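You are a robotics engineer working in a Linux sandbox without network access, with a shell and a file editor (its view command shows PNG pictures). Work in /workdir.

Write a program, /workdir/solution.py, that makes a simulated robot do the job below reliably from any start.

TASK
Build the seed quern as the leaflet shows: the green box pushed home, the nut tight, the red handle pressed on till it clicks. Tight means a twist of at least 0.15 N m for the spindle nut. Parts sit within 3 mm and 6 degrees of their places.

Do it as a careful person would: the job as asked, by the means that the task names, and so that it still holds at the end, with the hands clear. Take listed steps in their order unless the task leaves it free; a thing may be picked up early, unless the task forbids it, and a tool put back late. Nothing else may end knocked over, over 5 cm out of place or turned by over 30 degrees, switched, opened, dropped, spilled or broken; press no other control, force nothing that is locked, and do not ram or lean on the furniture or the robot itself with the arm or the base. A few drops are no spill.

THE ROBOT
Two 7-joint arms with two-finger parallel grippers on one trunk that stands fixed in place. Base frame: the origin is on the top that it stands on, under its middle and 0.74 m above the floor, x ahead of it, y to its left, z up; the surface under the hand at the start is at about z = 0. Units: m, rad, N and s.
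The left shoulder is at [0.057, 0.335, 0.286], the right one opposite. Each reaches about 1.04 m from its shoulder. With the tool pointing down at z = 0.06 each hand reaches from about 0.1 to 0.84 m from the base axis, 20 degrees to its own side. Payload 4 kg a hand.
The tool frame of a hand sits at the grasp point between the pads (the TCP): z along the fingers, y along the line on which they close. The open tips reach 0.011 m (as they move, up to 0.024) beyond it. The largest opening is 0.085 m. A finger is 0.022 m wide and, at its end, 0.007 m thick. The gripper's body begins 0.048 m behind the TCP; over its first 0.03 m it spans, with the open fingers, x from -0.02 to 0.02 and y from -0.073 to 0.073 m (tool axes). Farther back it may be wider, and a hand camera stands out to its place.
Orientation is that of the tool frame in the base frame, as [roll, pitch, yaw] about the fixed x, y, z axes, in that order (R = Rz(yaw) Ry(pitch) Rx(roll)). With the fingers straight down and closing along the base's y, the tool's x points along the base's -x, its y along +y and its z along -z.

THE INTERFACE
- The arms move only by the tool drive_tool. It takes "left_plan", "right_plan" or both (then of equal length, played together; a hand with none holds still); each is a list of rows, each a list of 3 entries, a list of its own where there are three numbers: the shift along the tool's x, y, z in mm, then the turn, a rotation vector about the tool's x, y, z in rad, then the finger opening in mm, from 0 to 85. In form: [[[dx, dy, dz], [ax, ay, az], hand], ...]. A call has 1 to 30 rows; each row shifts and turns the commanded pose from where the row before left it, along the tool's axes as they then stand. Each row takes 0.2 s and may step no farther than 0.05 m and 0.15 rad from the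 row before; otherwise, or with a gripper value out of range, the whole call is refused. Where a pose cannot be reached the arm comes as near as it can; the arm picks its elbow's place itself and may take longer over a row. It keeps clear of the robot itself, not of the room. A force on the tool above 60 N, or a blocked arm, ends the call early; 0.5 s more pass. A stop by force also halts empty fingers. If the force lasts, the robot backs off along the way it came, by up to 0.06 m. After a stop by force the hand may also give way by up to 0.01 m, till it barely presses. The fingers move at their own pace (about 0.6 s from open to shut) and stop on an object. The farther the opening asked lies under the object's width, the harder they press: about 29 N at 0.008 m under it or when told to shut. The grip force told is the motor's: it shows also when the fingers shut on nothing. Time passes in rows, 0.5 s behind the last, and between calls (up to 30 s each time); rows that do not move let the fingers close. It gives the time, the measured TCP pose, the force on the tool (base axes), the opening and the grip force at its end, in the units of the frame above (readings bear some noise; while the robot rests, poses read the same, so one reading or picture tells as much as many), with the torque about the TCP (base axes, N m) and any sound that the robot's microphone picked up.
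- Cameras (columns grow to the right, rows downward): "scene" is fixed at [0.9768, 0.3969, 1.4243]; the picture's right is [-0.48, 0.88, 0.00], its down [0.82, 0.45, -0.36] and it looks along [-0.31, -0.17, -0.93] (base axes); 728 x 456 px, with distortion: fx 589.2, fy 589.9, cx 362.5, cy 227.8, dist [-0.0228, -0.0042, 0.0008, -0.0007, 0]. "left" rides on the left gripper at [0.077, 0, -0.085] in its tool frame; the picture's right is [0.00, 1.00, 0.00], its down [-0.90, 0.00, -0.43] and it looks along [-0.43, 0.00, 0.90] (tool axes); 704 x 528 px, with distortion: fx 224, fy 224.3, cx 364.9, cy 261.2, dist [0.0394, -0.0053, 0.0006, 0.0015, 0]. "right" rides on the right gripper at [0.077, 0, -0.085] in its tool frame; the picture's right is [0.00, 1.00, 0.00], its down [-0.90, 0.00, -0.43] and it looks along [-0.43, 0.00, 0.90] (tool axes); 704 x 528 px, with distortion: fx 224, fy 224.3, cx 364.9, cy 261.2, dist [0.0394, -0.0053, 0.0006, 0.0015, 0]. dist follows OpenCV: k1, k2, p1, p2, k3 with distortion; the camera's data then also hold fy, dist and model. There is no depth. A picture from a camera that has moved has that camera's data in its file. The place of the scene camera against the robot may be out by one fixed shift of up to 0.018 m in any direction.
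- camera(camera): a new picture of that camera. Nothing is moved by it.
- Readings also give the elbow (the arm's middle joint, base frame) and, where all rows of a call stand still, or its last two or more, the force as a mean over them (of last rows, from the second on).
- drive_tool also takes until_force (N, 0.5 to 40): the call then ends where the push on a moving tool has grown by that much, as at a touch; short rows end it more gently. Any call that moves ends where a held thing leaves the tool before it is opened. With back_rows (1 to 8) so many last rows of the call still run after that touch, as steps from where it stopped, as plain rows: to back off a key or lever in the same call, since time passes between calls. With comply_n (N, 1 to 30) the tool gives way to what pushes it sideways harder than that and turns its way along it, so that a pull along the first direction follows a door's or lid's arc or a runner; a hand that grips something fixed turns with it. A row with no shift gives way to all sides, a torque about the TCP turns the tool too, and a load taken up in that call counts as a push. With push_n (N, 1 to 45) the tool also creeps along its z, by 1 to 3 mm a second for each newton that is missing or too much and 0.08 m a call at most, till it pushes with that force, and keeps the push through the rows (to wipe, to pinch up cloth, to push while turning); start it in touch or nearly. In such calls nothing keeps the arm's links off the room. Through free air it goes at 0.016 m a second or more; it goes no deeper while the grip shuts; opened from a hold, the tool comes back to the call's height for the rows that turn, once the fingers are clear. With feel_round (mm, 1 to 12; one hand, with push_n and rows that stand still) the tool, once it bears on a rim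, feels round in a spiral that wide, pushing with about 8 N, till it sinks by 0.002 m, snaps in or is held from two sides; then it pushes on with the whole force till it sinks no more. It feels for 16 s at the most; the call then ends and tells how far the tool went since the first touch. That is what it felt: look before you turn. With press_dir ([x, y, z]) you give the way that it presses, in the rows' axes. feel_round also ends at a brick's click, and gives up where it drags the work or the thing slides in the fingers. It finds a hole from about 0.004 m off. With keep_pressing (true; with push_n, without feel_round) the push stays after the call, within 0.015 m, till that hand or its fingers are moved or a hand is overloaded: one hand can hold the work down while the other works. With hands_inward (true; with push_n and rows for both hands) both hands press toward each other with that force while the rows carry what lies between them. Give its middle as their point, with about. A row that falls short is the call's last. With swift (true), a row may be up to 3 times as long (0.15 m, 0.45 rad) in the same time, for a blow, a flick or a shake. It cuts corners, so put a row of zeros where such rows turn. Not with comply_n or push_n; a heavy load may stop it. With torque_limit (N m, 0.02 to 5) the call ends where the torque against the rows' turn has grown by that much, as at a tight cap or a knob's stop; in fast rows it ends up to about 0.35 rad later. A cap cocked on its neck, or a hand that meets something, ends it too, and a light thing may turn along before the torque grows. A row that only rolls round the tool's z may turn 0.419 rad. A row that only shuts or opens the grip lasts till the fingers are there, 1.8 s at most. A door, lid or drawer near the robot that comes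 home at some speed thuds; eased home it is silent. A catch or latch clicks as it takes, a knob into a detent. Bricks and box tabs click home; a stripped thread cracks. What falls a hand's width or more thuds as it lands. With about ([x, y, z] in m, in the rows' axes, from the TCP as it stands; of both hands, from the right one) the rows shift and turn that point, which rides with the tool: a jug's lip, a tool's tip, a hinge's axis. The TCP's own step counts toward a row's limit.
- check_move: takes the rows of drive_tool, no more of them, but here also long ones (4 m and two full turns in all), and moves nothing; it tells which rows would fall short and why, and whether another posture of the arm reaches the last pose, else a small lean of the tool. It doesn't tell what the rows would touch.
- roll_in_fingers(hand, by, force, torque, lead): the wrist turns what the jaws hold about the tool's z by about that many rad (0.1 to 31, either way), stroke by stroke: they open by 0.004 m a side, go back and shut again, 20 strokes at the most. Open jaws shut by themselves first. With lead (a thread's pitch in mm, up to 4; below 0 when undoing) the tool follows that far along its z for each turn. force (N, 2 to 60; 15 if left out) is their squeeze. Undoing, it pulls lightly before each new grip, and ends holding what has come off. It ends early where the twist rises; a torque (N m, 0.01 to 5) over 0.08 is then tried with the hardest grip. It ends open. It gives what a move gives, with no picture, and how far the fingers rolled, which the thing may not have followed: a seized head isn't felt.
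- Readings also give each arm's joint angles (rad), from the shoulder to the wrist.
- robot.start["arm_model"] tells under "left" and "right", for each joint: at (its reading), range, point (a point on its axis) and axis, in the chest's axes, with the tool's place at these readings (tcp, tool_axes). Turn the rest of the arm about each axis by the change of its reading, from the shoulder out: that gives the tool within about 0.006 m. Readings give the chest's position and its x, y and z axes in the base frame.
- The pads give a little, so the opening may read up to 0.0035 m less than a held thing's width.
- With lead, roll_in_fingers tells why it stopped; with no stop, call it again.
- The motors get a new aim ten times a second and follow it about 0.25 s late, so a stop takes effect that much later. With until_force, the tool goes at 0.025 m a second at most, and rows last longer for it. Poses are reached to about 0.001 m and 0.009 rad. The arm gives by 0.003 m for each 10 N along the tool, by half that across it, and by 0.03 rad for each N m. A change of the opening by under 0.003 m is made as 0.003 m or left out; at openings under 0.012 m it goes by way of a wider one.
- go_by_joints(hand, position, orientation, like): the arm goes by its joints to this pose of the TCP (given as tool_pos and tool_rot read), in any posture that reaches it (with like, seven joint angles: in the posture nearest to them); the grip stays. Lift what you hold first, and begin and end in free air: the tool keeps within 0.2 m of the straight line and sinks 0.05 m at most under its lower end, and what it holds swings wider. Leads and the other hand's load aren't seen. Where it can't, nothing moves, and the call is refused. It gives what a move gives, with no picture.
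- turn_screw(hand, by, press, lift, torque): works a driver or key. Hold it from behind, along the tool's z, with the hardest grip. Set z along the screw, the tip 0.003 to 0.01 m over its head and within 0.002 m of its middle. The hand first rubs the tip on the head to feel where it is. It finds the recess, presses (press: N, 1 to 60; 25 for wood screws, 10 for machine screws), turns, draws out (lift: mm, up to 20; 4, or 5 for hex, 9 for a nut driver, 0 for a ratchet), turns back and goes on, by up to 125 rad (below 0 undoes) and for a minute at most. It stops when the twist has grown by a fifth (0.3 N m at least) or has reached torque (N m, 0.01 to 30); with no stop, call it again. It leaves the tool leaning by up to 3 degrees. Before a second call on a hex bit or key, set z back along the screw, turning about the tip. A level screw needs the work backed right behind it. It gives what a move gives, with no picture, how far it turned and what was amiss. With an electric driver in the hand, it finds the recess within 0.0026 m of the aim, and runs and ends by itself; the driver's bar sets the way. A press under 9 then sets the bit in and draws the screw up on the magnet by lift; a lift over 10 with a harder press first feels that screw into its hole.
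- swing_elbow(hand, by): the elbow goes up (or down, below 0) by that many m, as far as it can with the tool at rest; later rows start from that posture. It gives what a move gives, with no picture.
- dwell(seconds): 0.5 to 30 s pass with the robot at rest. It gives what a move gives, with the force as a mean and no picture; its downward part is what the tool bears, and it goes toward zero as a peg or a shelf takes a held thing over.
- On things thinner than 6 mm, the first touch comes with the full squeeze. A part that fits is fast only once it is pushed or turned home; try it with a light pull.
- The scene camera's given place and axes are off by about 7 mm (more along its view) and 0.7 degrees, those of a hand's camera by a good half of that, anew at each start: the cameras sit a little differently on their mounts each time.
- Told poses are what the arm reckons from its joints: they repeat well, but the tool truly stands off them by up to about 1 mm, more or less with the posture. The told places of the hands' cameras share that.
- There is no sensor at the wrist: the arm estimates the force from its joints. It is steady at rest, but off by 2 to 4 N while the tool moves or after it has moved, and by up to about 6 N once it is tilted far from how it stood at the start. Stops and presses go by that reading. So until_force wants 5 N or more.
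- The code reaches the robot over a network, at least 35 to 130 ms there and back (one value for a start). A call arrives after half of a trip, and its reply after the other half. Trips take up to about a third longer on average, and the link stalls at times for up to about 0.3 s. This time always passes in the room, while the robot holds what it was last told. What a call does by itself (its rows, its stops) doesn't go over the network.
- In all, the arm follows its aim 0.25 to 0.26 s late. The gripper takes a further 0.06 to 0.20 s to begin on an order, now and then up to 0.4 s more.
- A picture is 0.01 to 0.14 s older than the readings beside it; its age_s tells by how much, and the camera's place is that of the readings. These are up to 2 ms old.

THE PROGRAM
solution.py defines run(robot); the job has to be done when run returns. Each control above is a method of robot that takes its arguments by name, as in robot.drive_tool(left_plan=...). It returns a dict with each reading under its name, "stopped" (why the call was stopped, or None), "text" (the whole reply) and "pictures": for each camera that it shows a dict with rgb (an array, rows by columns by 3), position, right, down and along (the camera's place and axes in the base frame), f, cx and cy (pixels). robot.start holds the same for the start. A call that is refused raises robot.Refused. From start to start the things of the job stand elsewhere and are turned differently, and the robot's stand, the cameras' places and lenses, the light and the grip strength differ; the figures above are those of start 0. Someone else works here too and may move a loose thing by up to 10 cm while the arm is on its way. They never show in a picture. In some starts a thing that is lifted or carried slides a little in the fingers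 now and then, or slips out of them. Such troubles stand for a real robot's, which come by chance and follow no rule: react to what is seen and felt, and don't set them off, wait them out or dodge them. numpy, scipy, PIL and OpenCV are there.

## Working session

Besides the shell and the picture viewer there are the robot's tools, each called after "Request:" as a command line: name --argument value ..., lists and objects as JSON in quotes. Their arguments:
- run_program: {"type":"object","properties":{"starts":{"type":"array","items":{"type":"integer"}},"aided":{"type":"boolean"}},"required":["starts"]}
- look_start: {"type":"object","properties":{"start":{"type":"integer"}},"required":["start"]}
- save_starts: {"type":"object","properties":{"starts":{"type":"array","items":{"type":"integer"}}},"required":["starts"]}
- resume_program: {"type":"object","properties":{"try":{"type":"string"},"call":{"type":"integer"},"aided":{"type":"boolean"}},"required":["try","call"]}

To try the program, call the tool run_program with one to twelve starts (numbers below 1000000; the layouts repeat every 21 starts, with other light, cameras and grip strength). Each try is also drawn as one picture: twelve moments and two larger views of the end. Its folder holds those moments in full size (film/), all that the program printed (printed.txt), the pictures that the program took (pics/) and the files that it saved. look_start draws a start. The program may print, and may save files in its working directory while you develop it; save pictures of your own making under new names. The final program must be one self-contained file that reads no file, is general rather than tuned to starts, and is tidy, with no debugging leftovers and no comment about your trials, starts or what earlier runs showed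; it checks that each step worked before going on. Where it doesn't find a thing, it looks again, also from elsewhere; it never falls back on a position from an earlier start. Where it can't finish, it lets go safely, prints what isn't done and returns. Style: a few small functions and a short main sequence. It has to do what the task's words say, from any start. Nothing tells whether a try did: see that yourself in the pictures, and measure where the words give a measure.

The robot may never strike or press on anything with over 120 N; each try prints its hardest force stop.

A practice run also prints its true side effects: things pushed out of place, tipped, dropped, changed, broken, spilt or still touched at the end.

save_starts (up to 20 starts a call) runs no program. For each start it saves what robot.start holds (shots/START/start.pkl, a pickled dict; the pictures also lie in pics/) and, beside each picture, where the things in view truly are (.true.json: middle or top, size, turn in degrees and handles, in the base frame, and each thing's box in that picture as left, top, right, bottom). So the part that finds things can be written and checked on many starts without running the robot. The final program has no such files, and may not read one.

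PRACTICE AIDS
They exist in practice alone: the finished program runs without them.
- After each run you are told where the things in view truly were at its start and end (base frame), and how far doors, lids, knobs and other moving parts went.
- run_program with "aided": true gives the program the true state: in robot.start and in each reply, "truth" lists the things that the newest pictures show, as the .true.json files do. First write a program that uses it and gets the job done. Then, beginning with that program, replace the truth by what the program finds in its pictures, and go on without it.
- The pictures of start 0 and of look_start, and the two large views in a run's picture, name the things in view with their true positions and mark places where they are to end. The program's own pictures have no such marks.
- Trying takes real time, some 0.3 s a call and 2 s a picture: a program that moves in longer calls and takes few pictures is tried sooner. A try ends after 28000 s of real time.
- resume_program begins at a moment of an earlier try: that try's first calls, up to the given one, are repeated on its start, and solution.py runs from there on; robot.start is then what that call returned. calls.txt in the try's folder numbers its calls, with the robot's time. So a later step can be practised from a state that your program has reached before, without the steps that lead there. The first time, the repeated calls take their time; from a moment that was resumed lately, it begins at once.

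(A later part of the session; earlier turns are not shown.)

```bash
cd /workdir && cat src/50_arm.py src/60_bench.py
```

```text
# ---------------------------------------------------------------- arms

class Arm:
    def __init__(self, robot, side):
        self.robot, self.side = robot, side
        self.sign = 1 if side == "left" else -1
        self.shoulder = np.array([58.0, 335 * self.sign, 286])
        self.rest = tool_at((450, 380 * self.sign, 290), 180)
        self.opening, self.sounds = 85.0, ""
        self.held, self.grip, self.width = None, None, None
        self.read(robot.start)
        self.aim = self.tool.copy()
        self.mount = inv(self.tool) @ camera_pose(robot.start["pictures"][side])

    def read(self, reply):
        self.tool = pose(np.array(reply[self.side + "_tool_pos"]) * 1000)
        self.tool[:3, :3] = Rotation.from_euler("xyz", reply[self.side + "_tool_rot"]).as_matrix()
        about = self.easy_yaw(self.tool[:3, 3]) - self.sign * np.degrees(reply[self.side + "_joint angles"][6])
        self.yaw = about + wrap(split_tool(self.tool)[1] - about)
        self.gap = reply[self.side + "_finger_gap"] * 1000
        self.reply = reply
        self.sounds += str(reply.get("heard", ""))
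        if self.held:
            self.held.T = self.tool @ self.grip
            if self.gap < max(self.width - 4.5, 1) or "left the tool" in str(reply["stopped"]):
                raise Trouble(f"the {self.forget('lost').name} slipped out of the fingers")

    def forget(self, state):
        """Notes that the hand holds its part no longer; gives the part."""
        part, self.held = self.held, None
        if part:
            part.state = state
        return part

    def do(self, control, **given):
        """Calls a control that leaves the tool at a pose of its own choosing."""
        try:
            self.read(control(**given))
        finally:
            self.aim = self.tool.copy()

    def reset(self):
        """Goes to the rest pose in the usual posture."""
        angles = Rotation.from_matrix(self.rest[:3, :3]).as_euler("xyz")
        with contextlib.suppress(self.robot.Refused):
            self.do(self.robot.go_by_joints, hand=self.side, position=(self.rest[:3, 3] / 1000).tolist(),
                    orientation=angles.tolist(), like=[0, 0.35, 0, 1.5, 0, 1.3, 0])

    def easy_yaw(self, p):
        """The yaw at which the wrist is in the middle of its range."""
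        return 180 * self.sign + 1.1 * bearing(p - self.shoulder)

    def reaches(self, T):
        """Whether the wrist can be where this tool pose needs it, and bend as far, with the elbow up."""
        wrist = carry(T, (0, 0, -310)) - self.shoulder
        span = norm(wrist)
        if not 260 < span < 724:
            return False
        along = (span ** 2 + 421 ** 2 - 314 ** 2) / (2 * span)
        elbow = along * unit(wrist) + np.sqrt(421 ** 2 - along ** 2) * unit(UP - wrist[2] * wrist / span ** 2)
        return angle_between(wrist - elbow, T[:3, 2]) < 113

    def ease(self, T):
        """The pose, leant toward the shoulder as far as the reach calls for."""
        p = T[:3, 3]
        way = unit(np.cross(UP, self.shoulder - p))
        leant = (turned_about(p, lean * way) @ T for lean in range(0, 41, 4))
        return next((T for T in leant if self.reaches(T)), T)

    def strain(self, T):
        """How awkward the pose is."""
        p, yaw, lean = split_tool(T)
        twist = abs(wrap(yaw - self.easy_yaw(p)))
        return norm(lean) / 5 + twist / 60 + max(twist - 120, 0) / 12 + norm(p - self.shoulder) / 300

    def bodies(self, T):
        """The hand and what it holds, with the tool at T."""
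        return [Body(gripper(round(max(self.gap, self.opening))), T)] + ([self.held.at(T @ self.grip)] if self.held else [])

    def path(self, start, goal, step):
        """Evenly spaced poses up to the goal, turning the way the wrist can."""
        (p0, yaw0, lean0), (p1, yaw1, lean1) = split_tool(start), split_tool(goal)
        yaw0 = self.yaw + wrap(yaw0 - self.yaw)
        yaw1, easy = yaw0 + wrap(yaw1 - yaw0), self.easy_yaw(p1)
        if abs(yaw1 - easy) > 185 and abs(yaw1 - yaw0) > 10:
            yaw1 = easy + wrap(yaw1 - easy)
        n = int(max(norm(p1 - p0) / step, (abs(yaw1 - yaw0) + norm(lean1 - lean0)) / 8)) + 1
        return [tool_at(p0 + t * (p1 - p0), yaw0 + t * (yaw1 - yaw0), lean0 + t * (lean1 - lean0))
                for t in np.arange(1, n + 1) / n]

    def follow(self, poses, **options):
        """Drives through the poses; tells whether the arm got to the last one."""
        for first in range(0, len(poses), 30):
            rows = []
            for T in poses[first:first + 30]:
                step, self.aim = inv(self.aim) @ T, T
                rows.append([step[:3, 3].tolist(), np.radians(turn_of(step)).tolist(), float(self.opening)])
            try:
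                self.read(self.robot.drive_tool(**{self.side + "_plan": rows}, **options))
            finally:
                miss = inv(self.aim) @ self.tool
                short = self.reply["stopped"] or norm(miss[:3, 3]) > 5 or norm(turn_of(miss)) > 2.5
                self.aim = self.tool.copy() if short else self.aim @ pose(0.4 * miss[:3, 3], 0.4 * turn_of(miss))
            if short:
                log("short", self.side, str(self.reply["stopped"])[:70], miss[:3, 3].round(1), turn_of(miss).round(1), self.reply[self.side + "_joint angles"])  # DEV
                return False
        return True

    def move(self, goal, step=40, **options):
        return self.follow(self.path(self.aim, goal, step) + [goal], **options)

    def feel(self, goal, force=8, step=3):
        """Moves slowly; tells whether it got there without meeting that force."""
        return self.move(goal, step, until_force=force)

    def press(self, force):
        """Pushes along the fingers with that force for a moment."""
        self.do(self.robot.drive_tool, **{self.side + "_plan": [[[0, 0, 0], [0, 0, 0], self.opening]] * 10}, push_n=force)

    def roll(self, angle, torque):
        """Screws on what is between the fingers; tells whether it took that torque."""
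        self.forget("loose")
        self.do(self.robot.roll_in_fingers, hand=self.side, by=np.radians(angle), lead=THREAD_PITCH, torque=torque, force=20)
        self.opening = self.gap
        return "torque asked for" in str(self.reply["stopped"])

    def fingers(self, opening):
        self.opening = float(np.clip(opening, 0, 85))
        self.follow([self.aim])

    def hold(self, part, width):
        """Shuts the fingers on the part, which they centre between them."""
        self.fingers(width - 10)
        if not -4.5 < self.gap - width < 3:
            self.fingers(width + 12)
            raise Trouble(f"the fingers missed the {part.name}")
        self.held, self.grip, self.width, part.state = part, inv(self.tool) @ part.T, width, "held"

    def release(self, room=12):
        self.forget("loose")
        self.fingers(self.width + room)

    def look(self):
        view = View(self.robot.camera(camera=self.side)["pictures"][self.side], self)
        note_view(view)  # DEV
        return view


# ---------------------------------------------------------------- the workplace

SAFE_HEIGHT = 100
OVERVIEW = [(470, 100, 270), (560, 200, 180), (520, 300, 90), (450, 330, 0)]
OFFSETS = [(0, 0, 0), (70, 50, -60), (-10, -60, -30)]
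ORDER = ["base"] + ["pillar"] * 4 + ["deck", "box", "bed stone", "runner", "nut", "hopper", "handle"]
SURE = {"pillar": 0.4, "handle": 0.35, "nut": 0.6}


class Bench:
    """The arms and all that is known about the things around them."""

    def __init__(self, robot):
        self.arms = [Arm(robot, "left"), Arm(robot, "right")]
        self.board, self.ground, self.fixed = None, [TABLE], []
        self.parts = [Part(name) for name in ORDER]
        self.base = self.parts[0]

    def those(self, *states):
        return [part for part in self.parts if part.state in states]

    def to_do(self):
        return [part.name for part in self.those("lost", "loose", "held")]

    def things(self, *but):
        """What stands about."""
        return [thing for thing in self.fixed + self.those("built", "loose") if thing not in but]

    def named(self, name):
        part = next(part for part in self.parts if part.name == name)
        if part.state == "lost":
            raise Trouble(f"the {name} is not to be found")
        return part

    def other(self, arm):
        return self.arms[arm is self.arms[0]]

    def arm_for(self, point):
        return min(self.arms, key=lambda arm: norm(arm.shoulder - point))

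    def travel(self, arm, goal, alone=True, exact=True):
        """Goes up, over and down to the goal; unless told otherwise the other arm gets out of the way first."""
        other = self.other(arm)
        if alone and norm(other.tool[:3, 3] - other.rest[:3, 3]) > 20:
            self.travel(other, other.rest, alone=False)
        across = self.low_road(arm, goal) if arm.held else self.high_road(arm, goal)
        route = arm.path(arm.aim, across[0], 25) + across[1:] + arm.path(across[-1], goal, 25) + [goal]
        if not arm.follow(smooth(arm, route)) and (exact or arm.reply["stopped"]):
            raise Trouble(f"the {arm.side} arm did not get where it was sent")

    def clear(self, arm, T, floor, gap=18):
        """Whether the hand and its load, at that pose, are above the floor height and away from all things."""
        bodies = arm.bodies(T)
        return min(body.wire[:, 2].min() for body in bodies) > floor and clearance(bodies, self.things()) > gap

    def high_road(self, arm, goal):
        """The way for an empty hand, which passes above anything that may stand about."""
        for height in range(120, 381, 20):
            up, over = (arm.ease(shift(z=max(height - T[2, 3], 0)) @ T) for T in (arm.aim, goal))
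            across = [up] + [arm.ease(T) for T in arm.path(up, over, 40)]
            if all(self.clear(arm, T, SAFE_HEIGHT - 10) for T in across):
                break
        return across

    def low_road(self, arm, goal):
        """The way for a load, which rises only where things are in its way, so that it never has far to fall."""
        low = min(arm.aim[2, 3], goal[2, 3])
        start, end = (shift(z=low - T[2, 3]) @ T for T in (arm.aim, goal))
        level = [start] + arm.path(start, end, 20)
        rises = np.array([next((up for up in range(0, 300, 8) if self.clear(arm, arm.ease(shift(z=up) @ T), BOARD_TOP + 16)), 300)
                          for T in level], float)
        rises[[0, -1]] = np.maximum(rises[[0, -1]], (arm.aim[2, 3] - low, goal[2, 3] - low))
        rises = maximum_filter(rises, 3)
        rises = np.minimum(np.maximum.accumulate(rises), np.maximum.accumulate(rises[::-1])[::-1])
        return [arm.ease(shift(z=up) @ T) for up, T in zip(rises, level)]

    def look_from(self, arm, T):
        """A view from that tool pose, or from as far above it as keeps the hand clear and within reach."""
        if not arm.held:
            arm.opening = 85
        poses = [arm.ease(shift(z=up) @ T) for up in range(0, 300, 10)]
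        clear = (T for T in sorted(poses, key=lambda T: not arm.reaches(T)) if self.clear(arm, T, 0, 15))
        self.travel(arm, next(clear, poses[-1]), exact=False)
        return sight_held(arm) if arm.held else arm.look()

    def runway(self):
        return Body(RUNWAY, self.base.T)


def smooth(arm, route):
    """The route without needless stops and with no step longer than a row may be."""
    poses = [arm.aim]
    for T in route[:-1]:
        step = inv(poses[-1]) @ T
        count = int(np.ceil(max(norm(step[:3, 3]) / 48, norm(turn_of(step)) / 8.4) - 0.001))
        poses += [poses[-1] @ pose(step[:3, 3] * k / count, turn_of(step) * k / count) for k in range(1, count + 1)]
    return poses[1:] + [route[-1]] * 2


def overview(bench, offset):
    """Pictures of the whole workplace from both hands."""
    return [bench.look_from(arm, pose(offset) @ tool_at((x, y * arm.sign, 290), yaw * arm.sign))
            for arm in bench.arms for x, y, yaw in OVERVIEW]


def look_round(bench, point, offset):
    """Pictures of the surroundings of a point from three sides."""
    arm = bench.arm_for(point)
    above = np.add((*point[:2], 210), offset)
    return [bench.look_from(arm, tool_at(above, arm.easy_yaw(above) + turn) @ shift(x=25)) for turn in (-110, 0, 110)]


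def calibrate(bench, arm, base, far_view):
    """Corrects the place of the arm's camera by pictures of the base from three sides."""
    views = [far_view]
    for turn, height in ((90, 165), (0, 130), (-90, 130)):
        yaw = arm.easy_yaw(base.middle) + turn * arm.sign
        views.append(bench.look_from(arm, tool_at((*base.middle[:2], height), yaw) @ shift(x=-35)))
    mount = arm.mount
    fitted = refine(base, views, [], (9, 9, 0, 0, 0, 5), (16, 12, 9, 6, 4, 3, 2, 1.5, 1.5), tune=arm)
    log("calibrated", arm.side, fitted, [round(support([fitted], [v], []), 2) for v in views], (inv(mount) @ arm.mount)[:3, 3].round(1))  # DEV
    if min(support([fitted], [view], []) for view in views[1:]) < 0.55:
        arm.mount = mount
        raise Trouble("the base is not where it seemed to be")
    base.T = fitted.T
    return views[1:]


def only(name, views, votes, known):
    merit, body = next(iter(spot(name, views, votes, known)), (0, None))
    if merit < 0.35:
        raise Trouble(f"the {name} is not to be seen")
    return right_way_round(body, nearest_views(views, body.middle, 6), [])


def laid_flat(body, height, views):
    """Fits a thing that is known to lie level at that height."""
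    level = body.at(pose((*body.T[:2, 3], height), (0, 0, bearing(body.T[:, 0]))))
    return refine(level, views, [], (9, 9, 0, 0, 0, 3), (12, 8, 5, 3, 2, 1.5))


def survey(bench, offset):
    """Finds the board, the leaflet and the base, calibrates the cameras, and finds the loose parts."""
    views = overview(bench, offset)
    votes = paint_votes(views)
    board = only("board", views, votes, [])
    bench.fixed = [only("leaflet", views, votes, [board])]
    base = laid_flat(only("base", views, votes, [board]), BOARD_TOP, views)
    for arm in bench.arms[::-1]:
        views += calibrate(bench, arm, base, next(view for view in views if view.arm is arm))
    bench.board, bench.base.T, bench.base.state = laid_flat(board, 0, views), base.T, "built"
    bench.ground = [TABLE, Body(Shape(board.shape.pieces[0]), bench.board.T)]
    bench.fixed = [settle(bench.fixed[0], views, []), Body(Shape(*board.shape.pieces[1:]), bench.board.T, "rack"),
                   Body(FENCE, bench.board.T, "fence")]
    log("board", bench.board, *bench.fixed)  # DEV
    locate(bench, views)


def take_stock(bench, offset):
    """Finds the quern and the loose parts again after a mishap."""
    views = overview(bench, offset)
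    find_quern(bench, views)
    locate(bench, views)
    if [part for part in bench.those("loose") if gone(bench, part, views)]:
        locate(bench, views)


def find_quern(bench, views):
    """Finds what is built so far, also if it has been moved far."""
    built, near = bench.those("built"), nearest_views(views, bench.base.middle, 5)
    motions = [np.eye(4)]
    if support(built, near, bench.things(*built)) < 0.3:
        seen = guesses("base", paint_votes(views), no_room_for("base", [bench.board], 1))
        motions += [T @ inv(bench.base.T) for T in seen if T[:3, 0] @ bench.base.T[:3, 0] > 0][:10]
    fits = []
    for motion in motions:
        moved = [part.at(motion @ part.T) for part in built]
        motion = align(moved, near, [], (9, 9, 0, 0, 0, 5), (12, 8, 5, 3, 2, 1.5)) @ motion
        fits.append((support([part.at(motion @ part.T) for part in built], near, []), motion))
    merit, motion = max(fits, key=lambda fit: fit[0])
    log("found quern", round(merit, 2), (carry(motion, bench.base.middle) - bench.base.middle).round(1), turn_of(motion)[2].round(1), len(fits))  # DEV
    for part in built if merit > 0.3 else ():
        part.T = motion @ part.T


def locate(bench, views=None):
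    """Looks for the lost parts, again and from elsewhere as long as one is missing."""
    for offset in OFFSETS:
        lost = sorted(bench.those("lost"), key=lambda part: -part.shape.radius)
        if not lost:
            return
        views = list(views or overview(bench, offset))
        for part in [part for part in lost if part.T is not None][:2]:
            views += look_round(bench, part.middle, offset)
        note_search(bench, views)  # DEV
        votes = paint_votes(views)
        for name in dict.fromkeys(part.name for part in lost):
            seek(bench, [part for part in lost if part.name == name], views, votes)
        views = None


def seek(bench, wanted, views, votes):
    """Picks out lost parts of one kind; those seen before may have fallen straight down, or onto other things."""
    name, doubted = wanted[0].name, []
    hints = [shift(z=-fall) @ part.T for part in wanted if part.T is not None for fall in np.arange(0, part.T[2, 3] + 4, 4)]
    for merit, body in spot(name, views, votes, [bench.board] + bench.things(), 17 if hints else 1, hints):
        if not wanted or merit < 0.12 or len(doubted) > 3:
            break
        if overlaps(body, bench.things()) or any(norm(body.middle - place) < 5 for place in doubted):
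            continue
        body = right_way_round(body, nearest_views(views, body.middle, 6), bench.things())
        log("spotted", round(merit, 2), body)  # DEV
        sure = merit > SURE.get(name, 0.45) and not hints
        if sure or examine(bench, bench.arm_for(body.middle), body) and not overlaps(body, bench.things()):
            part = wanted.pop(0)
            part.T, part.state = body.T, "loose"
        else:
            doubted.append(body.middle)


def overlaps(body, things):
    """Whether a good share of the body lies within the things."""
    skin = carry(body.T, body.shape.skin[::5])
    return any((thing.distance(skin, 0) < -0.6).mean() > 0.15 for thing in things)


def examine(bench, arm, part):
    """Measures a loose part from two sides; gives the views, or nothing if it is not there."""
    middle, others = part.middle, bench.things(part)
    height = max(part.wire[:, 2].max() + 45, 60 + part.shape.radius, SAFE_HEIGHT + 20)
    easy = arm.easy_yaw(middle)
    yaws = sorted((easy - 50, easy + 50), key=lambda yaw: abs(yaw - arm.yaw))
    views = [bench.look_from(arm, tool_at((*middle[:2], height), yaw)) for yaw in yaws]
    seen = settle(nudge(part, views)[1], views, others)
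    merits = [support([seen], [view], others) for view in views]
    log("examined", np.round(merits, 2), seen, "moved", (seen.middle - part.middle).round(1))  # DEV
    show(views, [seen], others)  # DEV
    if np.mean(merits) < 0.6 * SURE.get(part.name, 0.6) + 0.03 or min(merits) < 0.12:
        return []
    if part.name == "handle" and lying(seen):
        views += [bench.look_from(arm, end_on(arm, T)) for T in (seen.T, seen.T @ END_FOR_END)]
        seen = settle(seen, views, others, (3, 2, 1.5))
        show(views[-2:], [seen], others)  # DEV
    part.T = right_way_round(seen, views, others).T
    return views


def end_on(arm, T):
    """A tool pose from which the camera sees the lower end of a handle that lies at T."""
    ahead = unit(T[:3, 2] * (1, 1, 0))
    camera = T[:3, 3] - 115 * ahead + 85 * UP
    easy = arm.easy_yaw(camera)
    return tool_at(camera, easy + np.clip(wrap(bearing(ahead) - easy), -115, 115)) @ shift(x=-77)


def gone(bench, part, views):
    """Whether the views show that a loose part is lost; if it is still there, its pose is renewed."""
    views, others = nearest_views(views, part.middle, 4), bench.things(part)
    if len(marks([part], views, others)) > 0.4 * len(part.shape.wire):
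        seen = settle(nudge(part, views)[1], views, others)
        merit = support([seen], views, others)
        if merit < 0.35 or norm(seen.middle - part.middle) > 3: log("neighbour", part, round(merit, 2), (seen.middle - part.middle).round(1))  # DEV
        if merit > 0.4:
            part.T = seen.T
        if merit < 0.17:
            part.state = "lost"
    return part.state == "lost"


def sight_quern(bench, views):
    """Brings the place of what is built so far up to date; gives by how much it was off."""
    built = bench.those("built")
    others = bench.things(*built)
    if len(marks(built, views, others)) < 40:
        return np.eye(4)
    motion = align(built, views, others, (5, 5, 1, 0, 0, 2), (6, 4, 3, 2, 1.5, 1.5))
    moved = [part.at(motion @ part.T) for part in built]
    merit = support(moved, views, others)
    log("quern", round(merit, 2), (moved[0].middle - built[0].middle).round(1), turn_of(motion)[2].round(2))  # DEV
    show(views[-1:], moved, others)  # DEV
    if merit < 0.3:
        raise Trouble("the quern is not where it was")
    for part, now in zip(built, moved):
        part.T = now.T
    return motion


def sight_held(arm):
    """Measures how the part sits in the fingers, in which it may have slid; gives the view, with the part ruled out."""
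    view, part, axes = arm.look(), arm.held, arm.tool[:3, :3]
    seen = refine(part, [view], [], (0.12, 0.5, 0.12, 0.2, 0.12, 0.5), (3, 2, 1.5, 1.5), axes)
    roll = 2 if part.name == "hopper" else 0.2  # held by its rim, the hopper can also tip toward a finger
    tips = [(0, tip, 0) for tip in (-16, -7, 7, 16)] + [(tip * roll, 0, 0) for tip in (-4, 4)]
    slides = [shift(z=down) for down in (0, 4, 8, 13)] + [turned_about((0, 0, 12), tip) for tip in tips]
    slid = [refine(part.at(arm.tool @ slide @ arm.grip), [view], [], (1, 0.5, 2, roll, 2, 2), (6, 4, 3, 2, 1.5, 1.5), axes)
            for slide in slides]
    merits = [support([fit], [view], []) for fit in slid]
    log("held", part.name, round(support([seen], [view], []), 2), np.round(merits, 2), axes.T @ (seen.middle - part.middle), "free", axes.T @ (slid[int(np.argmax(merits))].middle - part.middle), turn_of(inv(arm.tool) @ slid[int(np.argmax(merits))].T @ inv(arm.grip)).round(1), "gap", round(arm.gap, 1))  # DEV
    if max(merits) > support([seen], [view], []) + 0.1:
        log("SLID")  # DEV
        seen = slid[int(np.argmax(merits))]
    show([view], [seen], [])  # DEV
    part.T, arm.grip = seen.T, inv(arm.tool) @ seen.T
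    view.hide(part.shape.pieces, part.T)
    return view
```

```bash
cd /workdir && cat src/70_grasp.py
```

```text
# ---------------------------------------------------------------- taking and setting down

PRICE_OF_REGRIP = 14


def alike(T, other):
    """Whether two grasps put the fingers at about the same spots."""
    return norm((T - other)[:2, 3]) < 8 and abs(T[:3, 1] @ other[:3, 1]) > 0.93


def grasps(arm, part):
    """Tool poses at which the fingers would shut on the part, as (cost, pose, width)."""
    R = part.T[:3, :3]
    level = unit(np.cross(R[:, 2], UP)) if abs(R[2, 2]) < 0.999 else R[:, 0]
    for rank, (point, width, depth, axis) in enumerate(GRIPS["lying " * lying(part) + part.name]):
        across = [pose(turn=a * R[:, 2])[:3, :3] @ level for a in range(0, 360, 12)]
        for closing in across if axis is None else (R[:, axis], -R[:, axis]):
            for lean in (0, -8, 8, -16, 16, -24, 24, -32, 32) if abs(closing[2]) < 0.2 else ():
                ahead = pose(turn=lean * closing)[:3, :3] @ unit(closing * closing[2] - UP)
                T = pose(carry(part.T, point))
                T[:3, :3] = np.c_[np.cross(closing, ahead), closing, ahead]
                for short in (0, 2.5, 5):
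                    if depth - short >= 1.5:
                        cost = 1.5 * rank + short + arm.strain(T) + 3 * sum(alike(T, old) for old in part.tried)
                        yield cost, T @ shift(z=depth - short - fingertip(width)), width


def room_to_grasp(bench, part, T, width):
    """The opening with which the hand best gets to T, and the gap that it then keeps from other things."""
    shut, best = [Body(gripper(min(width + 5, 85)), T)], (0, -1)
    for opening in (min(width + extra, 85) for extra in (24, 14, 8)):
        way = [Body(gripper(opening), T @ shift(z=-back)) for back in (0, 12, 25, 45, 70)]
        if clearance(shut + way[:1], bench.ground + [part], 3) > 1.6:
            best = max(best, (opening, clearance(way + shut, bench.things(part), 8)), key=lambda option: option[1])
        if best[1] > 5:
            break
    return best


def best_grasp(bench, arms, part, price):
    """The cheapest grasp as (arm, pose, width, opening); price tells what follows from a grip."""
    least, best = np.inf, None
    for cost, T, width, arm in sorted(((*grasp, arm) for arm in arms for grasp in grasps(arm, part)), key=lambda grasp: grasp[0]):
        if cost > least - 1:
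            break
        if arm.reaches(T) and arm.reaches(shift(z=40) @ T):
            cost += min(price(arm, inv(T) @ part.T, width), PRICE_OF_REGRIP)
            opening, gap = room_to_grasp(bench, part, T, width) if cost < least else (0, 0)
            if gap > 1.2 and cost + 12 / gap - 1.5 < least:
                least, best = cost + 12 / gap - 1.5, (arm, T, width, opening)
    if not best:
        raise Trouble(f"the {part.name} cannot be grasped")
    log("grasp", best[0].side, Body(None, best[1], "tool"), "width", best[2], "opening", best[3], "cost", round(least, 1))  # DEV
    return best


def best_place(bench, arm, part, grip, width, places):
    """The easiest of the places for a part held with this grip, as (cost, its number)."""
    things, tools = bench.things(part), np.array(places) @ inv(grip)
    options = sorted((arm.strain(T), n) for n, T in enumerate(tools) if arm.reaches(T) and arm.reaches(shift(z=60) @ T))
    for cost, number in options[:20]:
        hands = [Body(gripper(min(width + extra, 85)), shift(z=up) @ tools[number]) for extra, up in ((0, 0), (12, 0), (12, 25))]
        if clearance(hands, things, 3) > 2 and clearance(hands, bench.ground, 3) > 0.5:
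            return cost, number
    return np.inf, None


def approach(bench, arm, part):
    """Makes sure where a loose part and its neighbours are; gives the views, or nothing if one had to be sought."""
    views = examine(bench, arm, part)
    if not views:
        part.state = "lost"
        raise Trouble(f"the {part.name} is not where it was")
    near = [other for other in bench.those("loose") if other is not part and norm(other.middle - part.middle) < 230]
    if [other for other in near if gone(bench, other, views)]:
        locate(bench)
        return []
    return views


def take(bench, part, grasp, views):
    """Checks the part from just above it, grasps it and lifts it."""
    arm, T, width, opening = grasp
    grip, others, arm.opening = inv(T) @ part.T, bench.things(part), opening
    part.tried.append(T)
    back = max(fingertip(opening) + 10 - carry(grip, part.shape.wire)[:, 2].min(), 20)
    bench.travel(arm, T @ shift(z=-back))
    view = arm.look()
    seen = refine(settle(part, views + [view], others, (3, 2, 1.5)), [view], others, (1, 1, 0, 0, 0, 0.5), (2, 1.5))
    log("take", arm.side, round(support([seen], [view], others), 2), (seen.middle - part.middle).round(1))  # DEV
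    show([view], [seen], others)  # DEV
    if support([seen], [view], others) < 0.2:
        part.state = "lost"
        raise Trouble(f"the {part.name} has been moved")
    T, part.T = pose(seen.middle - part.middle) @ T, seen.T
    if not arm.feel(T, 8, 5):
        raise Trouble(f"the fingers met something on their way to the {part.name}")
    arm.hold(part, width)
    if part.name == "box":
        draw_out(bench, arm)
    arm.move(shift(z=20) @ arm.tool, 10)
    sight_held(arm)


def draw_out(bench, arm):
    """Draws the held box out from under the deck, if any of it is there."""
    x, y, z = carry(inv(bench.base.T), arm.held.wire).T
    under = (np.abs(x) < 95) & (np.abs(y) < 85) & (z > 20) & (z < 72)
    if under.any():
        arm.move(shift(z=2) @ pose(-(y[under].max() + 88) * bench.base.T[:3, 1]) @ arm.tool, 8)


def leave(arm, room=12, back=45):
    """Opens the fingers and draws them off the part."""
    arm.release(room)
    arm.move(arm.aim @ shift(z=-back), 15)


def lower(arm, place, rise, force=8):
    """Lowers the held part onto its place; gives how far above it the part has come to rest."""
    arm.move(shift(z=rise + 3) @ place @ inv(arm.grip), 5)
    log("above", (arm.held.T[:3, 3] - place[:3, 3]).round(1), "tilt", round(angle_between(arm.held.T[:3, 2], place[:3, 2]), 2))  # DEV
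    arm.feel(shift(z=-1) @ place @ inv(arm.grip), force)
    log("lowered", (arm.held.T[:3, 3] - place[:3, 3]).round(1), arm.reply[arm.side + "_ft_force"])  # DEV
    return arm.held.T[2, 3] - place[2, 3]


def spare_places(bench, part):
    """For the roomiest spots on the board, the poses in which the part could rest there, tilted as it is."""
    resting = pose((*-part.middle[:2], BOARD_TOP - part.wire[:, 2].min())) @ part.T
    spots = carry(bench.board.T, list(itertools.product(range(-360, 361, 20), range(-110, 111, 20), [BOARD_TOP + 8])))
    room = np.min([thing.distance(spots, 200) for thing in bench.things() + [bench.runway()]], axis=0)
    merit = np.minimum(room - part.shape.radius, 45) - 0.06 * norm(spots - (480, 0, 0), axis=1)
    for x, y, _ in spots[np.argsort(-merit)[:60]]:
        places = [shift(x, y) @ spin(angle) @ resting for angle in range(0, 360, 20)]
        yield [T for T in places if clearance([part.at(T)], bench.things()) > 12]


def set_level(part):
    """The pose in which the part comes to rest on the board."""
    axis = part.T[:3, 2]
    T = turned_about(part.middle, swing(axis, unit(axis * (1, 1, 0)) if lying(part) else UP)) @ part.T
    return shift(z=BOARD_TOP - part.at(T).wire[:, 2].min()) @ T


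def put_aside(bench, arm):
    """Sets the held part down where it has room, level if the hand can do that."""
    part = arm.held
    hanging = part.at(tool_at((0, 0, 0), 0) @ arm.grip)
    for resting in (hanging.at(set_level(hanging)), hanging):
        for places in itertools.islice(filter(None, spare_places(bench, resting)), 25):
            cost, number = best_place(bench, arm, part, arm.grip, arm.width, places)
            if cost < PRICE_OF_REGRIP:
                log("park", part.name, part.at(places[number]))  # DEV
                bench.look_from(arm, shift(z=30) @ places[number] @ inv(arm.grip))
                lower(arm, places[number], 6)
                leave(arm)
                part.T = set_level(part)
                return
    raise Trouble(f"there is no room to set the {part.name} down")


def meeting_pose(arm):
    return pose((480, 0, 230), (-45 * arm.sign, 0, 0)) @ spin(270 * arm.sign) @ FINGERS_DOWN


def price_of_passing(part, grip, width):
    """A lying part can be passed on if its top end, which points away from the camera, stands well out."""
    ends = carry(grip, [(0, 0, 0), (0, 0, 2 * part.shape.middle[2])])
    top = ends[:, 0].argmin() if part.name == "pillar" else 1
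    return 0 if width < 30 and ends[top, 0] < {"pillar": -44, "handle": -34}[part.name] else np.inf


def pass_on(bench, giver):
    """Hands a lying pillar or handle to the other hand, which takes it by its top end; gives that arm."""
    taker, part = bench.other(giver), giver.held
    if giver.grip[0, 2] > 0:
        giver.grip = giver.grip @ shift(z=2 * part.shape.middle[2]) @ pose(turn=(180, 0, 0))
    bench.travel(giver, meeting_pose(giver) @ pose(-carry(giver.grip, part.shape.middle)))
    sight_held(giver)
    (point, width, depth, _), axis = GRIPS[part.name][0], meeting_pose(taker)[:3, 2]

    def grasp():
        T = pose(carry(part.T, point), swing(axis, -part.T[:3, 2]))
        T[:3, :3] = T[:3, :3] @ meeting_pose(taker)[:3, :3]
        return T @ shift(z=depth - fingertip(width))

    taker.opening = width + 24
    bench.travel(taker, grasp() @ shift(z=-90), alone=False)
    views = []
    for back in (60, 25):
        taker.move(grasp() @ shift(z=-back), 15)
        views.append(taker.look())
        hand = giver.bodies(giver.tool)[:1]
        seen = refine(part, views, hand, (3, 3, 3, 1, 1, 1), (8, 6, 4, 3, 2, 1.5, 1.5))
        log("offered", round(support([seen], views, hand), 2), (seen.middle - part.middle).round(1), turn_of(seen.T @ inv(part.T)).round(1))  # DEV
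        show(views[-1:], [seen], hand)  # DEV
        part.T = seen.T
    if part.name == "handle" and bore_shows(part.at(part.T @ END_FOR_END), views, hand) > 0.2:
        giver.grip = giver.grip @ END_FOR_END
        raise Trouble("the handle is held the wrong way round")
    if not taker.feel(grasp(), 8, 5):
        raise Trouble(f"the hands could not pass the {part.name}")
    taker.hold(part, width)
    giver.held = None
    leave(giver, 20, 110)
    bench.travel(giver, giver.rest, alone=False)
    taker.read(giver.reply)
    return taker


def pick_up(bench, part, price):
    """Picks the part up, if need be with a grip that is only good for putting it aside; gives the arm."""
    for _ in range(3):
        arm = best_grasp(bench, bench.arms, part, price)[0]
        views = approach(bench, arm, part)
        if views:
            take(bench, part, best_grasp(bench, [arm], part, price), views)
            return arm
    raise Trouble(f"the things around the {part.name} do not stay where they were seen")


def move_aside(bench, part):
    put_aside(bench, pick_up(bench, part, lambda *grip: 0))


def askew(grip):
    return angle_between(grip[:3, 2], -UP) > 5


def price_of_bringing(bench, part, stations, arm, grip, width):
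    if lying(part):
        return price_of_passing(part, grip, width)
    if part.name == "nut" and askew(grip):
        return np.inf
    return max(best_place(bench, arm, part, grip, width, places())[0] for places in stations)


def fetch(bench, part, *stations):
    """Gets the part into a hand that can bring it to one place of each station; gives that arm."""
    price = functools.partial(price_of_bringing, bench, part, stations)
    for _ in range(3):
        arm = pick_up(bench, part, price)
        if price(arm, arm.grip, arm.width) < PRICE_OF_REGRIP + 3:
            return pass_on(bench, arm) if lying(part) else arm
        put_aside(bench, arm)
    raise Trouble(f"no grip brings the {part.name} to its place")


def hover(bench, arm, places, rise):
    """Brings the held part to that height over one of its places, sighting it and the quern; gives the place."""
    number = best_place(bench, arm, arm.held, arm.grip, arm.width, places())[1]
    if number is None:
        raise Trouble(f"the hand cannot bring the {arm.held.name} to its place")
    views = [bench.look_from(arm, shift(z=rise + 30) @ places()[number] @ inv(arm.grip) @ shift(x=-55))]
    sight_quern(bench, views)
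    T = shift(z=rise + 8) @ places()[number] @ inv(arm.grip)
    arm.follow(arm.path(arm.aim, shift(z=max(arm.aim[2, 3] - T[2, 3], 0)) @ T, 20))
    arm.move(T, 15)
    views.append(sight_held(arm))
    sight_quern(bench, views)
    if arm.held.name == "handle":
        runner = bench.named("runner")
        runner.T = by_its_pin(runner, views, bench.things(runner)).T
    return places()[number]


def set_on(bench, part, places, rise):
    """Sets a part onto or into one of its places, which it leaves when lifted by rise; gives the arm and the place."""
    arm = fetch(bench, part, places)
    for _ in range(3):
        place = hover(bench, arm, places, rise)
        if lower(arm, place, rise) < 3:
            leave(arm)
            return arm, place
        arm.move(shift(z=rise + 8) @ place @ inv(arm.grip), 8)
    put_aside(bench, arm)
    raise Trouble(f"the {part.name} does not go onto its place")


def is_at(bench, part, places, within):
    """Whether a loose part is at one of the places already, as after a slip over it."""
    def near(limit):
        return any(norm(T[:3, 3] - part.T[:3, 3]) < limit for T in places())

    if part.state != "loose" or not near(within + 5):
        return False
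    sight_quern(bench, approach(bench, bench.arm_for(part.middle), part) or overview(bench, OFFSETS[0]))
    return near(within)


def confirm(bench, arm, part, place):
    """Looks whether the part that was let go sits at its place, and if so counts it as built."""
    view, others, part.T = arm.look(), bench.things(part), place
    place = sight_quern(bench, [view]) @ place
    seen = refine(part.at(place), [view], others, (2, 2, 1, 0, 0, 2), (5, 3, 2, 1.5, 1.5))
    merit, off = support([seen], [view], others), seen.T[:3, 3] - place[:3, 3]
    log("confirm", part.name, round(merit, 2), off.round(1), turn_of(inv(place) @ seen.T).round(1))  # DEV
    show([view], [seen], others)  # DEV
    if merit < 0.25 or norm(off) > 2.8:
        part.state = "lost"
        raise Trouble(f"the {part.name} does not sit at its place")
    part.T, part.state = seen.T, "built"


def install(bench, part, places, rise):
    if is_at(bench, part, places, 2.5):
        part.state = "built"
    else:
        arm, place = set_on(bench, part, places, rise)
        confirm(bench, arm, part, place)
```

```bash
cd /workdir && cat src/80_job.py src/90_dev.py; cat off.py
```

```text
# ---------------------------------------------------------------- the steps of the leaflet

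# The box's way in, as arguments of on_rails: one corner comes down between the rails first and is laid against its rail.
ENTRY = [(-94, 8, 10, -2.5, 6), (-76, 8, 10, -2.5, 6), (-75.5, 1.5, 10, -2.5, 6), (-75, 1.5, 10, 1.8, 6),
         (-66, 1.5, 9, 1.8), (-20, 1.5, 4), (20, 1)]
HOME = 76
# Twists to ask for, roll by roll; the lesser ones are for fingers that slip before they reach the first.
TWISTS = [0.3] * 9 + [0.23] * 2 + [0.18] * 2


def all_round(T):
    return [T @ spin(angle) for angle in range(0, 360, 15)]


def fit_pillar(bench):
    base, waiting = bench.base, [part for part in bench.those("loose") if part.name == "pillar"]
    if not waiting:
        raise Trouble("a pillar is not to be found")
    free = [corner for corner in CORNERS
            if all(norm(part.T[:3, 3] - carry(base.T, (*corner, 11))) > 10 for part in bench.those("built"))]
    pillar = min(waiting, key=lambda part: norm(part.middle - base.middle))
    install(bench, pillar, lambda: [T for corner in free for T in all_round(base.T @ shift(*corner, 11))], 11)


def fit_deck(bench):
    """Small parts that the deck would put out of the hand's reach are moved away first."""
    for part in bench.those("loose"):
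        if part.name in ("handle", "nut") and clearance([part], bench.those("built")) < 25:
            move_aside(bench, part)
    install(bench, bench.named("deck"), lambda: [bench.base.T @ shift(z=72) @ spin(angle) for angle in (0, 180)], 11)


def on_rails(base, nose, up=0, pitch=0, side=0, yaw=0):
    """The box's pose with its front lower edge at that y of the base, and that far above the base's top."""
    return base.T @ pose((side, nose, 22 + up), (0, 0, yaw)) @ pose(turn=(-pitch, 0, 0)) @ shift(y=-75)


def nose_of(base, box):
    """How far in the box's nose is; None unless it lies between the rails."""
    nose = carry(inv(base.T) @ box.T, (0, 75, 0))[1]
    off = inv(on_rails(base, nose)) @ box.T
    return nose if norm(off[:3, 3]) < 3 and norm(turn_of(off)) < 3 and nose > -20 else None


def insert_box(bench, box):
    """Carries the box in under the deck, nose down, as far as the hand can go with it."""
    base = bench.base
    for part in bench.those("loose"):
        if part is not box and part.wire[:, 2].max() > base.T[2, 3] + 20 and clearance([part], [bench.runway()]) < 0:
            move_aside(bench, part)
    stations = lambda: [on_rails(base, *ENTRY[0])], lambda: [on_rails(base, *ENTRY[-1])]
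    arm, grasp, _, _ = best_grasp(bench, bench.arms, box, functools.partial(price_of_bringing, bench, box, stations))
    over = on_rails(base, 110, 60) @ inv(box.T) @ grasp
    back = 25 * base.T[:3, 1] - 60 * np.sign(over[:3, 0] @ base.T[:3, 1]) * base.T[:3, 1]
    sight_quern(bench, [bench.look_from(arm, pose(side * base.T[:3, 0] + back) @ over) for side in (-150, 150)])
    arm = fetch(bench, box, *stations)
    bench.travel(arm, on_rails(base, *ENTRY[0]) @ inv(arm.grip))
    sight_held(arm)
    way = [on_rails(base, *stage) @ inv(arm.grip) for stage in ENTRY]
    for number, T in enumerate(way):
        done = arm.feel(T, 12, 4)
        log("slid", done, (inv(T @ arm.grip @ shift(y=75)) @ box.T @ shift(y=75))[:3, 3].round(1), arm.reply[arm.side + "_ft_force"])  # DEV
        if not done:
            for T in way[:number][::-1]:
                arm.move(T, 8)
            raise Trouble("the box does not go between its rails")
    arm.feel(on_rails(base, ENTRY[-1][0], -0.5) @ inv(arm.grip))
    leave(arm, 14, 60)


def sight_box(bench, arm, box):
    """Measures from beside the rails how far in the box's nose is."""
    base = bench.base
    yaw = min((bearing(side * base.T[:, 0]) for side in (-1, 1)), key=lambda yaw: abs(wrap(yaw - arm.easy_yaw(base.middle))))
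    view = bench.look_from(arm, tool_at(carry(base.T, (0, -150, 70)), yaw))
    sight_quern(bench, [view])
    others = bench.things(box)
    seen = refine(box, [view], others, (1, 5, 1, 0, 0, 1), (8, 5, 3, 2, 1.5, 1.5), base.T[:3, :3])
    log("box", round(support([seen], [view], others), 2), (inv(on_rails(base, 0)) @ seen.T)[:3, 3].round(1), turn_of(inv(base.T) @ seen.T).round(1))  # DEV
    show([view], [seen], others)  # DEV
    if support([seen], [view], others) < 0.25 or nose_of(base, seen) is None:
        box.state = "lost"
        raise Trouble("the box does not lie between its rails")
    box.T = seen.T
    return nose_of(base, box)


def push_box(bench, arm, box, start):
    """Pushes the box home with the side of the shut fingers against its knob."""
    base = bench.base

    def pushing(nose, yaw):
        knob = carry(on_rails(base, nose), (0, -91 - 11, 17))
        return arm.ease(tool_at(knob, yaw, max(nose - 20, 0) / 7 * base.T[:3, 0]) @ shift(z=-fingertip(0)))

    def cost(yaw):
        T = pushing(HOME + 2, yaw)
        return clearance([Body(gripper(0), T)], bench.things(box)) < 2, arm.strain(T)

    yaw = min((bearing(side * base.T[:, 1]) for side in (-1, 1)), key=cost)
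    arm.opening = 0
    bench.travel(arm, arm.ease(shift(z=45) @ pushing(start - 10, yaw)))
    if not arm.feel(pushing(start - 10, yaw), 8, 5):
        raise Trouble("the fingers met something behind the box")
    done = arm.feel(pushing(HOME - 6, yaw), 10, 4) and arm.feel(pushing(HOME + 2, yaw), 6, 1)
    log("pushed", done, (inv(base.T) @ arm.tool)[:3, 3] - (inv(base.T) @ pushing(76, yaw))[:3, 3], arm.reply[arm.side + "_ft_force"])  # DEV
    reached = carry(inv(base.T) @ arm.tool, (0, 0, fingertip(0)))[1] + 91 + 11 + 75
    box.T = on_rails(base, np.clip(reached, start, HOME))
    arm.move(pushing(reached - 25, yaw), 15)


def slide_box(bench):
    box = bench.named("box")
    if nose_of(bench.base, box) is None:
        insert_box(bench, box)
    arm = bench.arm_for(carry(bench.base.T, (0, -130, 0)))
    for _ in range(4):
        nose = sight_box(bench, arm, box)
        if nose > HOME - 1.8:
            box.state = "built"
            return
        box.state = "loose"
        push_box(bench, arm, box, nose)
    raise Trouble("the box does not go home")


def fit_bed_stone(bench):
    deck = bench.named("deck")
    install(bench, bench.named("bed stone"), lambda: all_round(deck.T @ shift(z=12)), 64)


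def fit_runner(bench):
    base, bed = bench.base, bench.named("bed stone")
    install(bench, bench.named("runner"), lambda: [pose(carry(bed.T, (0, 0, 18)), turn_of(base.T))], 46)


def round_the_nut(arm, deck):
    """The tool pose from which the fingers reach the nut all the way down its thread."""
    p = carry(deck.T, (0, 0, 68 + fingertip(30)))
    return tool_at(p, arm.easy_yaw(p) + 90)


def start_nut(bench, nut, deck):
    """Presses the nut lightly onto the thread; gives the arm that holds it there."""
    def places():
        return all_round(deck.T @ shift(z=73))

    if is_at(bench, nut, lambda: [deck.T @ shift(z=z) for z in range(65, 77, 2)], 5):
        arm = bench.arm_for(nut.middle)
        arm.opening = 46
        bench.travel(arm, shift(z=35) @ round_the_nut(arm, deck))
        arm.feel(round_the_nut(arm, deck))
        arm.hold(nut, 30)
        arm.feel(shift(z=-1.5) @ arm.aim, 6, 1)
        return arm
    arm = fetch(bench, nut, places)
    place = hover(bench, arm, places, 4)
    if askew(arm.grip):
        raise Trouble("the nut has tipped in the fingers")
    place = place @ spin(split_tool(round_the_nut(arm, deck))[1] - arm.yaw)
    arm.move(shift(z=12) @ place @ inv(arm.grip))
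    lower(arm, shift(z=-1) @ place, 5, 6)
    return arm


def screw_nut(bench):
    deck, nut = bench.named("deck"), bench.named("nut")
    arm = start_nut(bench, nut, deck)
    for number, twist in enumerate(TWISTS):
        tight = arm.roll(350 if number else 175, twist)
        log("rolled", (inv(round_the_nut(arm, deck)) @ arm.tool)[:3, 3].round(1), arm.reply["stopped"], arm.reply.get("fingers rolled"), round(arm.gap, 1))  # DEV
        if tight or arm.gap < 33:
            break
        arm.opening = 46
        arm.move(round_the_nut(arm, deck))
    leave(arm, 16)
    if not tight:
        raise Trouble("the nut does not get tight")
    confirm(bench, arm, nut, deck.T @ shift(z=65))


def fit_hopper(bench):
    runner = bench.named("runner")
    install(bench, bench.named("hopper"), lambda: all_round(runner.T @ shift(z=20)), 28)


def clicked(bench):
    return any(sound in arm.sounds for arm in bench.arms for sound in ("snap", "click"))


def press_handle(bench):
    runner, handle = bench.named("runner"), bench.named("handle")

    def places():
        return all_round(runner.T @ PIN)

    if is_at(bench, handle, places, 6):
        arm, place = bench.arm_for(handle.middle), handle.T
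        arm.opening = 0
        bench.travel(arm, tool_at(carry(place, (0, 0, 125)), arm.easy_yaw(handle.middle)))
    else:
        for arm in bench.arms:
            arm.sounds = ""
        arm, place = set_on(bench, handle, places, 46)
        arm.fingers(0)
    top = tool_at(carry(place, (0, 0, 68 + fingertip(0))), arm.yaw)
    arm.move(shift(z=4) @ top, 8)
    for force in (12, 20, 28, 36, 45):
        if not clicked(bench):
            arm.press(force)
            log("pressed", force, (arm.tool[:3, 3] - top[:3, 3]).round(1), arm.reply[arm.side + "_ft_force"], arm.reply["stopped"], arm.sounds)  # DEV
    arm.move(shift(z=15) @ top, 8)
    arm.fingers(60)
    if not clicked(bench):
        raise Trouble("the handle does not click")
    confirm(bench, arm, handle, place)


STEPS = {"pillar": fit_pillar, "deck": fit_deck, "box": slide_box, "bed stone": fit_bed_stone, "runner": fit_runner,
         "nut": screw_nut, "hopper": fit_hopper, "handle": press_handle}


# ---------------------------------------------------------------- the job

ATTEMPTS = 12


def build(bench, offset):
    """Takes stock, does the steps that are still to be done, and makes sure that the box has stayed home."""
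    for arm in bench.arms:
        arm.reset()
    (take_stock if bench.board else survey)(bench, offset)
    for arm in bench.arms:
        if arm.held:
            put_aside(bench, arm)
    while bench.to_do():
        log("STEP", bench.to_do()[0])  # DEV
        STEPS[bench.to_do()[0]](bench)
    slide_box(bench)


def withdraw(bench):
    """Sets down what is held, draws the hands out of whatever they were doing and takes them to their rest poses."""
    for arm in sorted(bench.arms, key=lambda arm: bool(arm.held)):
        with contextlib.suppress(Trouble, arm.robot.Refused):
            if arm.held:
                put_aside(bench, arm)
        with contextlib.suppress(Trouble, arm.robot.Refused):
            if not arm.held and norm(arm.tool[:3, 3] - arm.rest[:3, 3]) > 20:
                arm.move(arm.ease(arm.aim @ shift(z=-50)), 15)
            bench.travel(arm, arm.rest, alone=False)


def run(robot):
    robot = dev_start(robot)  # DEV
    bench = Bench(robot)
    DEV["bench"] = bench  # DEV
    for attempt in range(ATTEMPTS):
        try:
            build(bench, OFFSETS[attempt % len(OFFSETS)])
            break
        except (Trouble, robot.Refused) as trouble:
            print("Trouble:", trouble)
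            log("TROUBLE", trouble)  # DEV
            withdraw(bench)
    withdraw(bench)
    print("Not done: " + ", ".join(bench.to_do()) if bench.to_do() else "The quern is built.")
import pickle, time, os, traceback
DEV = dict(t=0, calls=0, ims=[], views=[], lines=[], live=False)
def fmt(b):
    if isinstance(b, Body):
        if b.name == "tool":
            p, yaw, lean = split_tool(b.T); return f"<tool {p.round().tolist()} yaw {yaw:.0f} lean {norm(lean):.0f}>"
        return f"<{b.name} {b.T[:3, 3].round(1).tolist()} yaw {bearing(b.T[:, 0]):.1f} tilt {angle_between(b.T[:3, 2], UP):.1f}>"
    if isinstance(b, np.ndarray): return str([float(x) for x in b.round(2).ravel()]).replace(", ", ",")
    return str(b).replace("np.float64", "").replace("np.float32", "")
def log(*a):
    line = f"{DEV['t']:.0f}/{DEV['calls']} " + " ".join(map(fmt, a)).replace("\n", " ")
    DEV["lines"].append(line)
    if DEV["live"]:
        with open("log.txt", "a") as f: f.write(line + "\n")
    else: print(line)
def note_view(view):
    view.call = DEV["calls"]; b = DEV.get("bench"); a = view.arm
    DEV["views"].append(dict(call=view.call, side=a.side, tool=view.tool, gap=a.gap, mount=a.mount.copy(), held=(a.held.name, a.grip.copy()) if a.held else None,
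                             things=[(t.name, t.T.copy()) for t in b.things()] if b else []))
def show(views, bodies, others):
    if DEV["live"]:
        for v in views:
            im = sketch(v, bodies, others, 320); cv2.putText(im, f"{v.call} {bodies[-1].name}", (2, 12), 0, .45, (0, 255, 255)); cv2.imwrite(f"show/{len(DEV['ims']):03d}_{v.call}.jpg", im); DEV["ims"].append(0)
def brief(text, kw):
    side = kw.get("hand") or ("left" if "left_plan" in kw else "right" if "right_plan" in kw else "")
    if not side: return ""
    other = "right_" if side == "left" else "left_"
    return " | ".join(l.replace(side + "_", "").replace(", ", ",") for l in text.splitlines() if not l.startswith((other, "chest")) and "joints allow" not in l)
class Spy:
    def __init__(s, r): s.r = r; s.start = r.start; s.Refused = r.Refused
    def __getattr__(s, k):
        f = getattr(s.r, k)
        def g(**kw):
            DEV["calls"] += 1; out = f(**kw); DEV["t"] = out.get("t", DEV["t"])
            with open("replies.txt", "a") as fh: fh.write(f"{DEV['calls']} {k} { {a: (len(b) if 'plan' in a else b) for a, b in kw.items()} } {brief(out['text'], kw)}\n")
            if "truth" in out: DEV.setdefault("truth", []).append((DEV["calls"], out["truth"]))
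            odd = {a: b for a, b in out.items() if k != "camera" and a not in s.start and a != "truth" and "mean force" not in a and "joints allow" not in a and not a.startswith(("stopped in row", "fingers rolled", "strokes"))}
            if odd: log("ODD", odd)
            return out
        return g
def dev_start(robot):
    DEV["live"] = True; os.makedirs("show", exist_ok=True); DEV["t0"] = time.time(); return Spy(robot)
def dev_end():
    log("END real", round(time.time() - DEV["t0"]), "cpu", round(time.process_time()), traceback.format_exc()[-600:] if "NoneType: None" not in traceback.format_exc() else "")
    pickle.dump(dict(views=DEV["views"], truth=DEV.get("truth"), searches=DEV.get("searches")), open("views.pkl", "wb"))
    print(*[l[:90] for l in DEV["lines"] if "TROUBLE" in l or "SLID" in l][:8], sep="\n")
def note_search(bench, views):
    DEV.setdefault("searches", []).append(dict(calls=[v.call for v in views], board=bench.board.T.copy(), things=[(t.name, t.T.copy()) for t in bench.things()],
                                              lost=[(t.name, None if t.T is None else t.T.copy()) for t in bench.those("lost")]))
_run = run
def run(robot):
    try: _run(robot)
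    finally: dev_end()
# offline helpers: load the src modules and recorded surveys
import glob,pickle,types,sys,time
from sheet import sheet
for f in sorted(glob.glob('/workdir/src/*.py')): exec(compile(open(f).read(),f,'exec'),globals())
def survey(n): return pickle.load(open(glob.glob(f'/workdir/runs/00[789]_start{n}/survey.pkl')[0],'rb'))
NAMES={'quern base':'base','pillar':'pillar','meal scoop box':'box','quern deck':'deck','bed stone':'bed stone','runner stone':'runner','hopper':'hopper','spindle nut':'nut','turning handle':'handle'}
NOM=pose((77,0,-85));NOM[:3,:3]=np.array([(0,1,0),(-.9028,0,-.43),(-.43,0,.9028)]).T
def views_of(D,mode='tool'):
    arms={s:types.SimpleNamespace(side=s,mount=NOM.copy(),gap=85,tool=None) for s in('left','right')};V=[]
    for l in D['log']:
        a=arms[l['side']];a.tool=l['tool'].copy();C=camera_pose(l['pic'])@inv(NOM)
        if mode=='cam': a.tool=C
        if mode=='mix': a.tool[:3,:3]=C[:3,:3]
        v=View(l['pic'],a);v.tag=l['tag'];v.ok=norm((inv(l['goal'])@l['tool'])[:3,3])<5 and norm(turn_of(inv(l['goal'])@l['tool']))<3;V.append(v)
    return arms,V
def ref_views(n):
    R=pickle.load(open('/workdir/ref.pkl','rb'))[n];D=survey(n);arms,V=views_of(D)
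    for s in R['mounts']: arms[s].mount=R['mounts'][s]
    return [v for v in V if v.ok and v.arm.side in R['mounts']],[Body(SHAPES[k],T,k) for k,T in R['parts']],D
import json
def run_views(d):
    """views of a dev run, keyed by call; each has .things (name,T) and .held"""
    P=pickle.load(open(f'/workdir/runs/{d}/views.pkl','rb'));out={}
    fs=sorted((f for f in glob.glob(f'/workdir/runs/{d}/pics/*.png') if not f.split('/')[-1].startswith('000')),key=lambda f:int(f.split('/')[-1].split('_')[0]))
    assert len(fs)==len(P['views']),(len(fs),len(P['views']))
    class L(dict):
        def __missing__(s,c):
            r,f=out[c];pic=json.load(open(f[:-4]+'.json'));pic['rgb']=cv2.imread(f)[...,::-1]
            v=View(pic,types.SimpleNamespace(side=r['side'],tool=r['tool'],gap=r['gap'],mount=r['mount']));v.call=c;v.file=f
            v.things=[Body(SHAPES.get(k) or (k=='fence' and FENCE) or Shape(*SHAPES['board'].pieces[1:]),T,k) for k,T in r['things']]
            v.held=r['held'] and Body(SHAPES[r['held'][0]],r['tool']@r['held'][1],r['held'][0]);s[c]=v;return v
    for r,f in zip(P['views'],fs): out[r['call']]=r,f
    l=L();l.calls=list(out);return l
def thing(v,name): return [t for t in v.things if t.name==name][0]
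```

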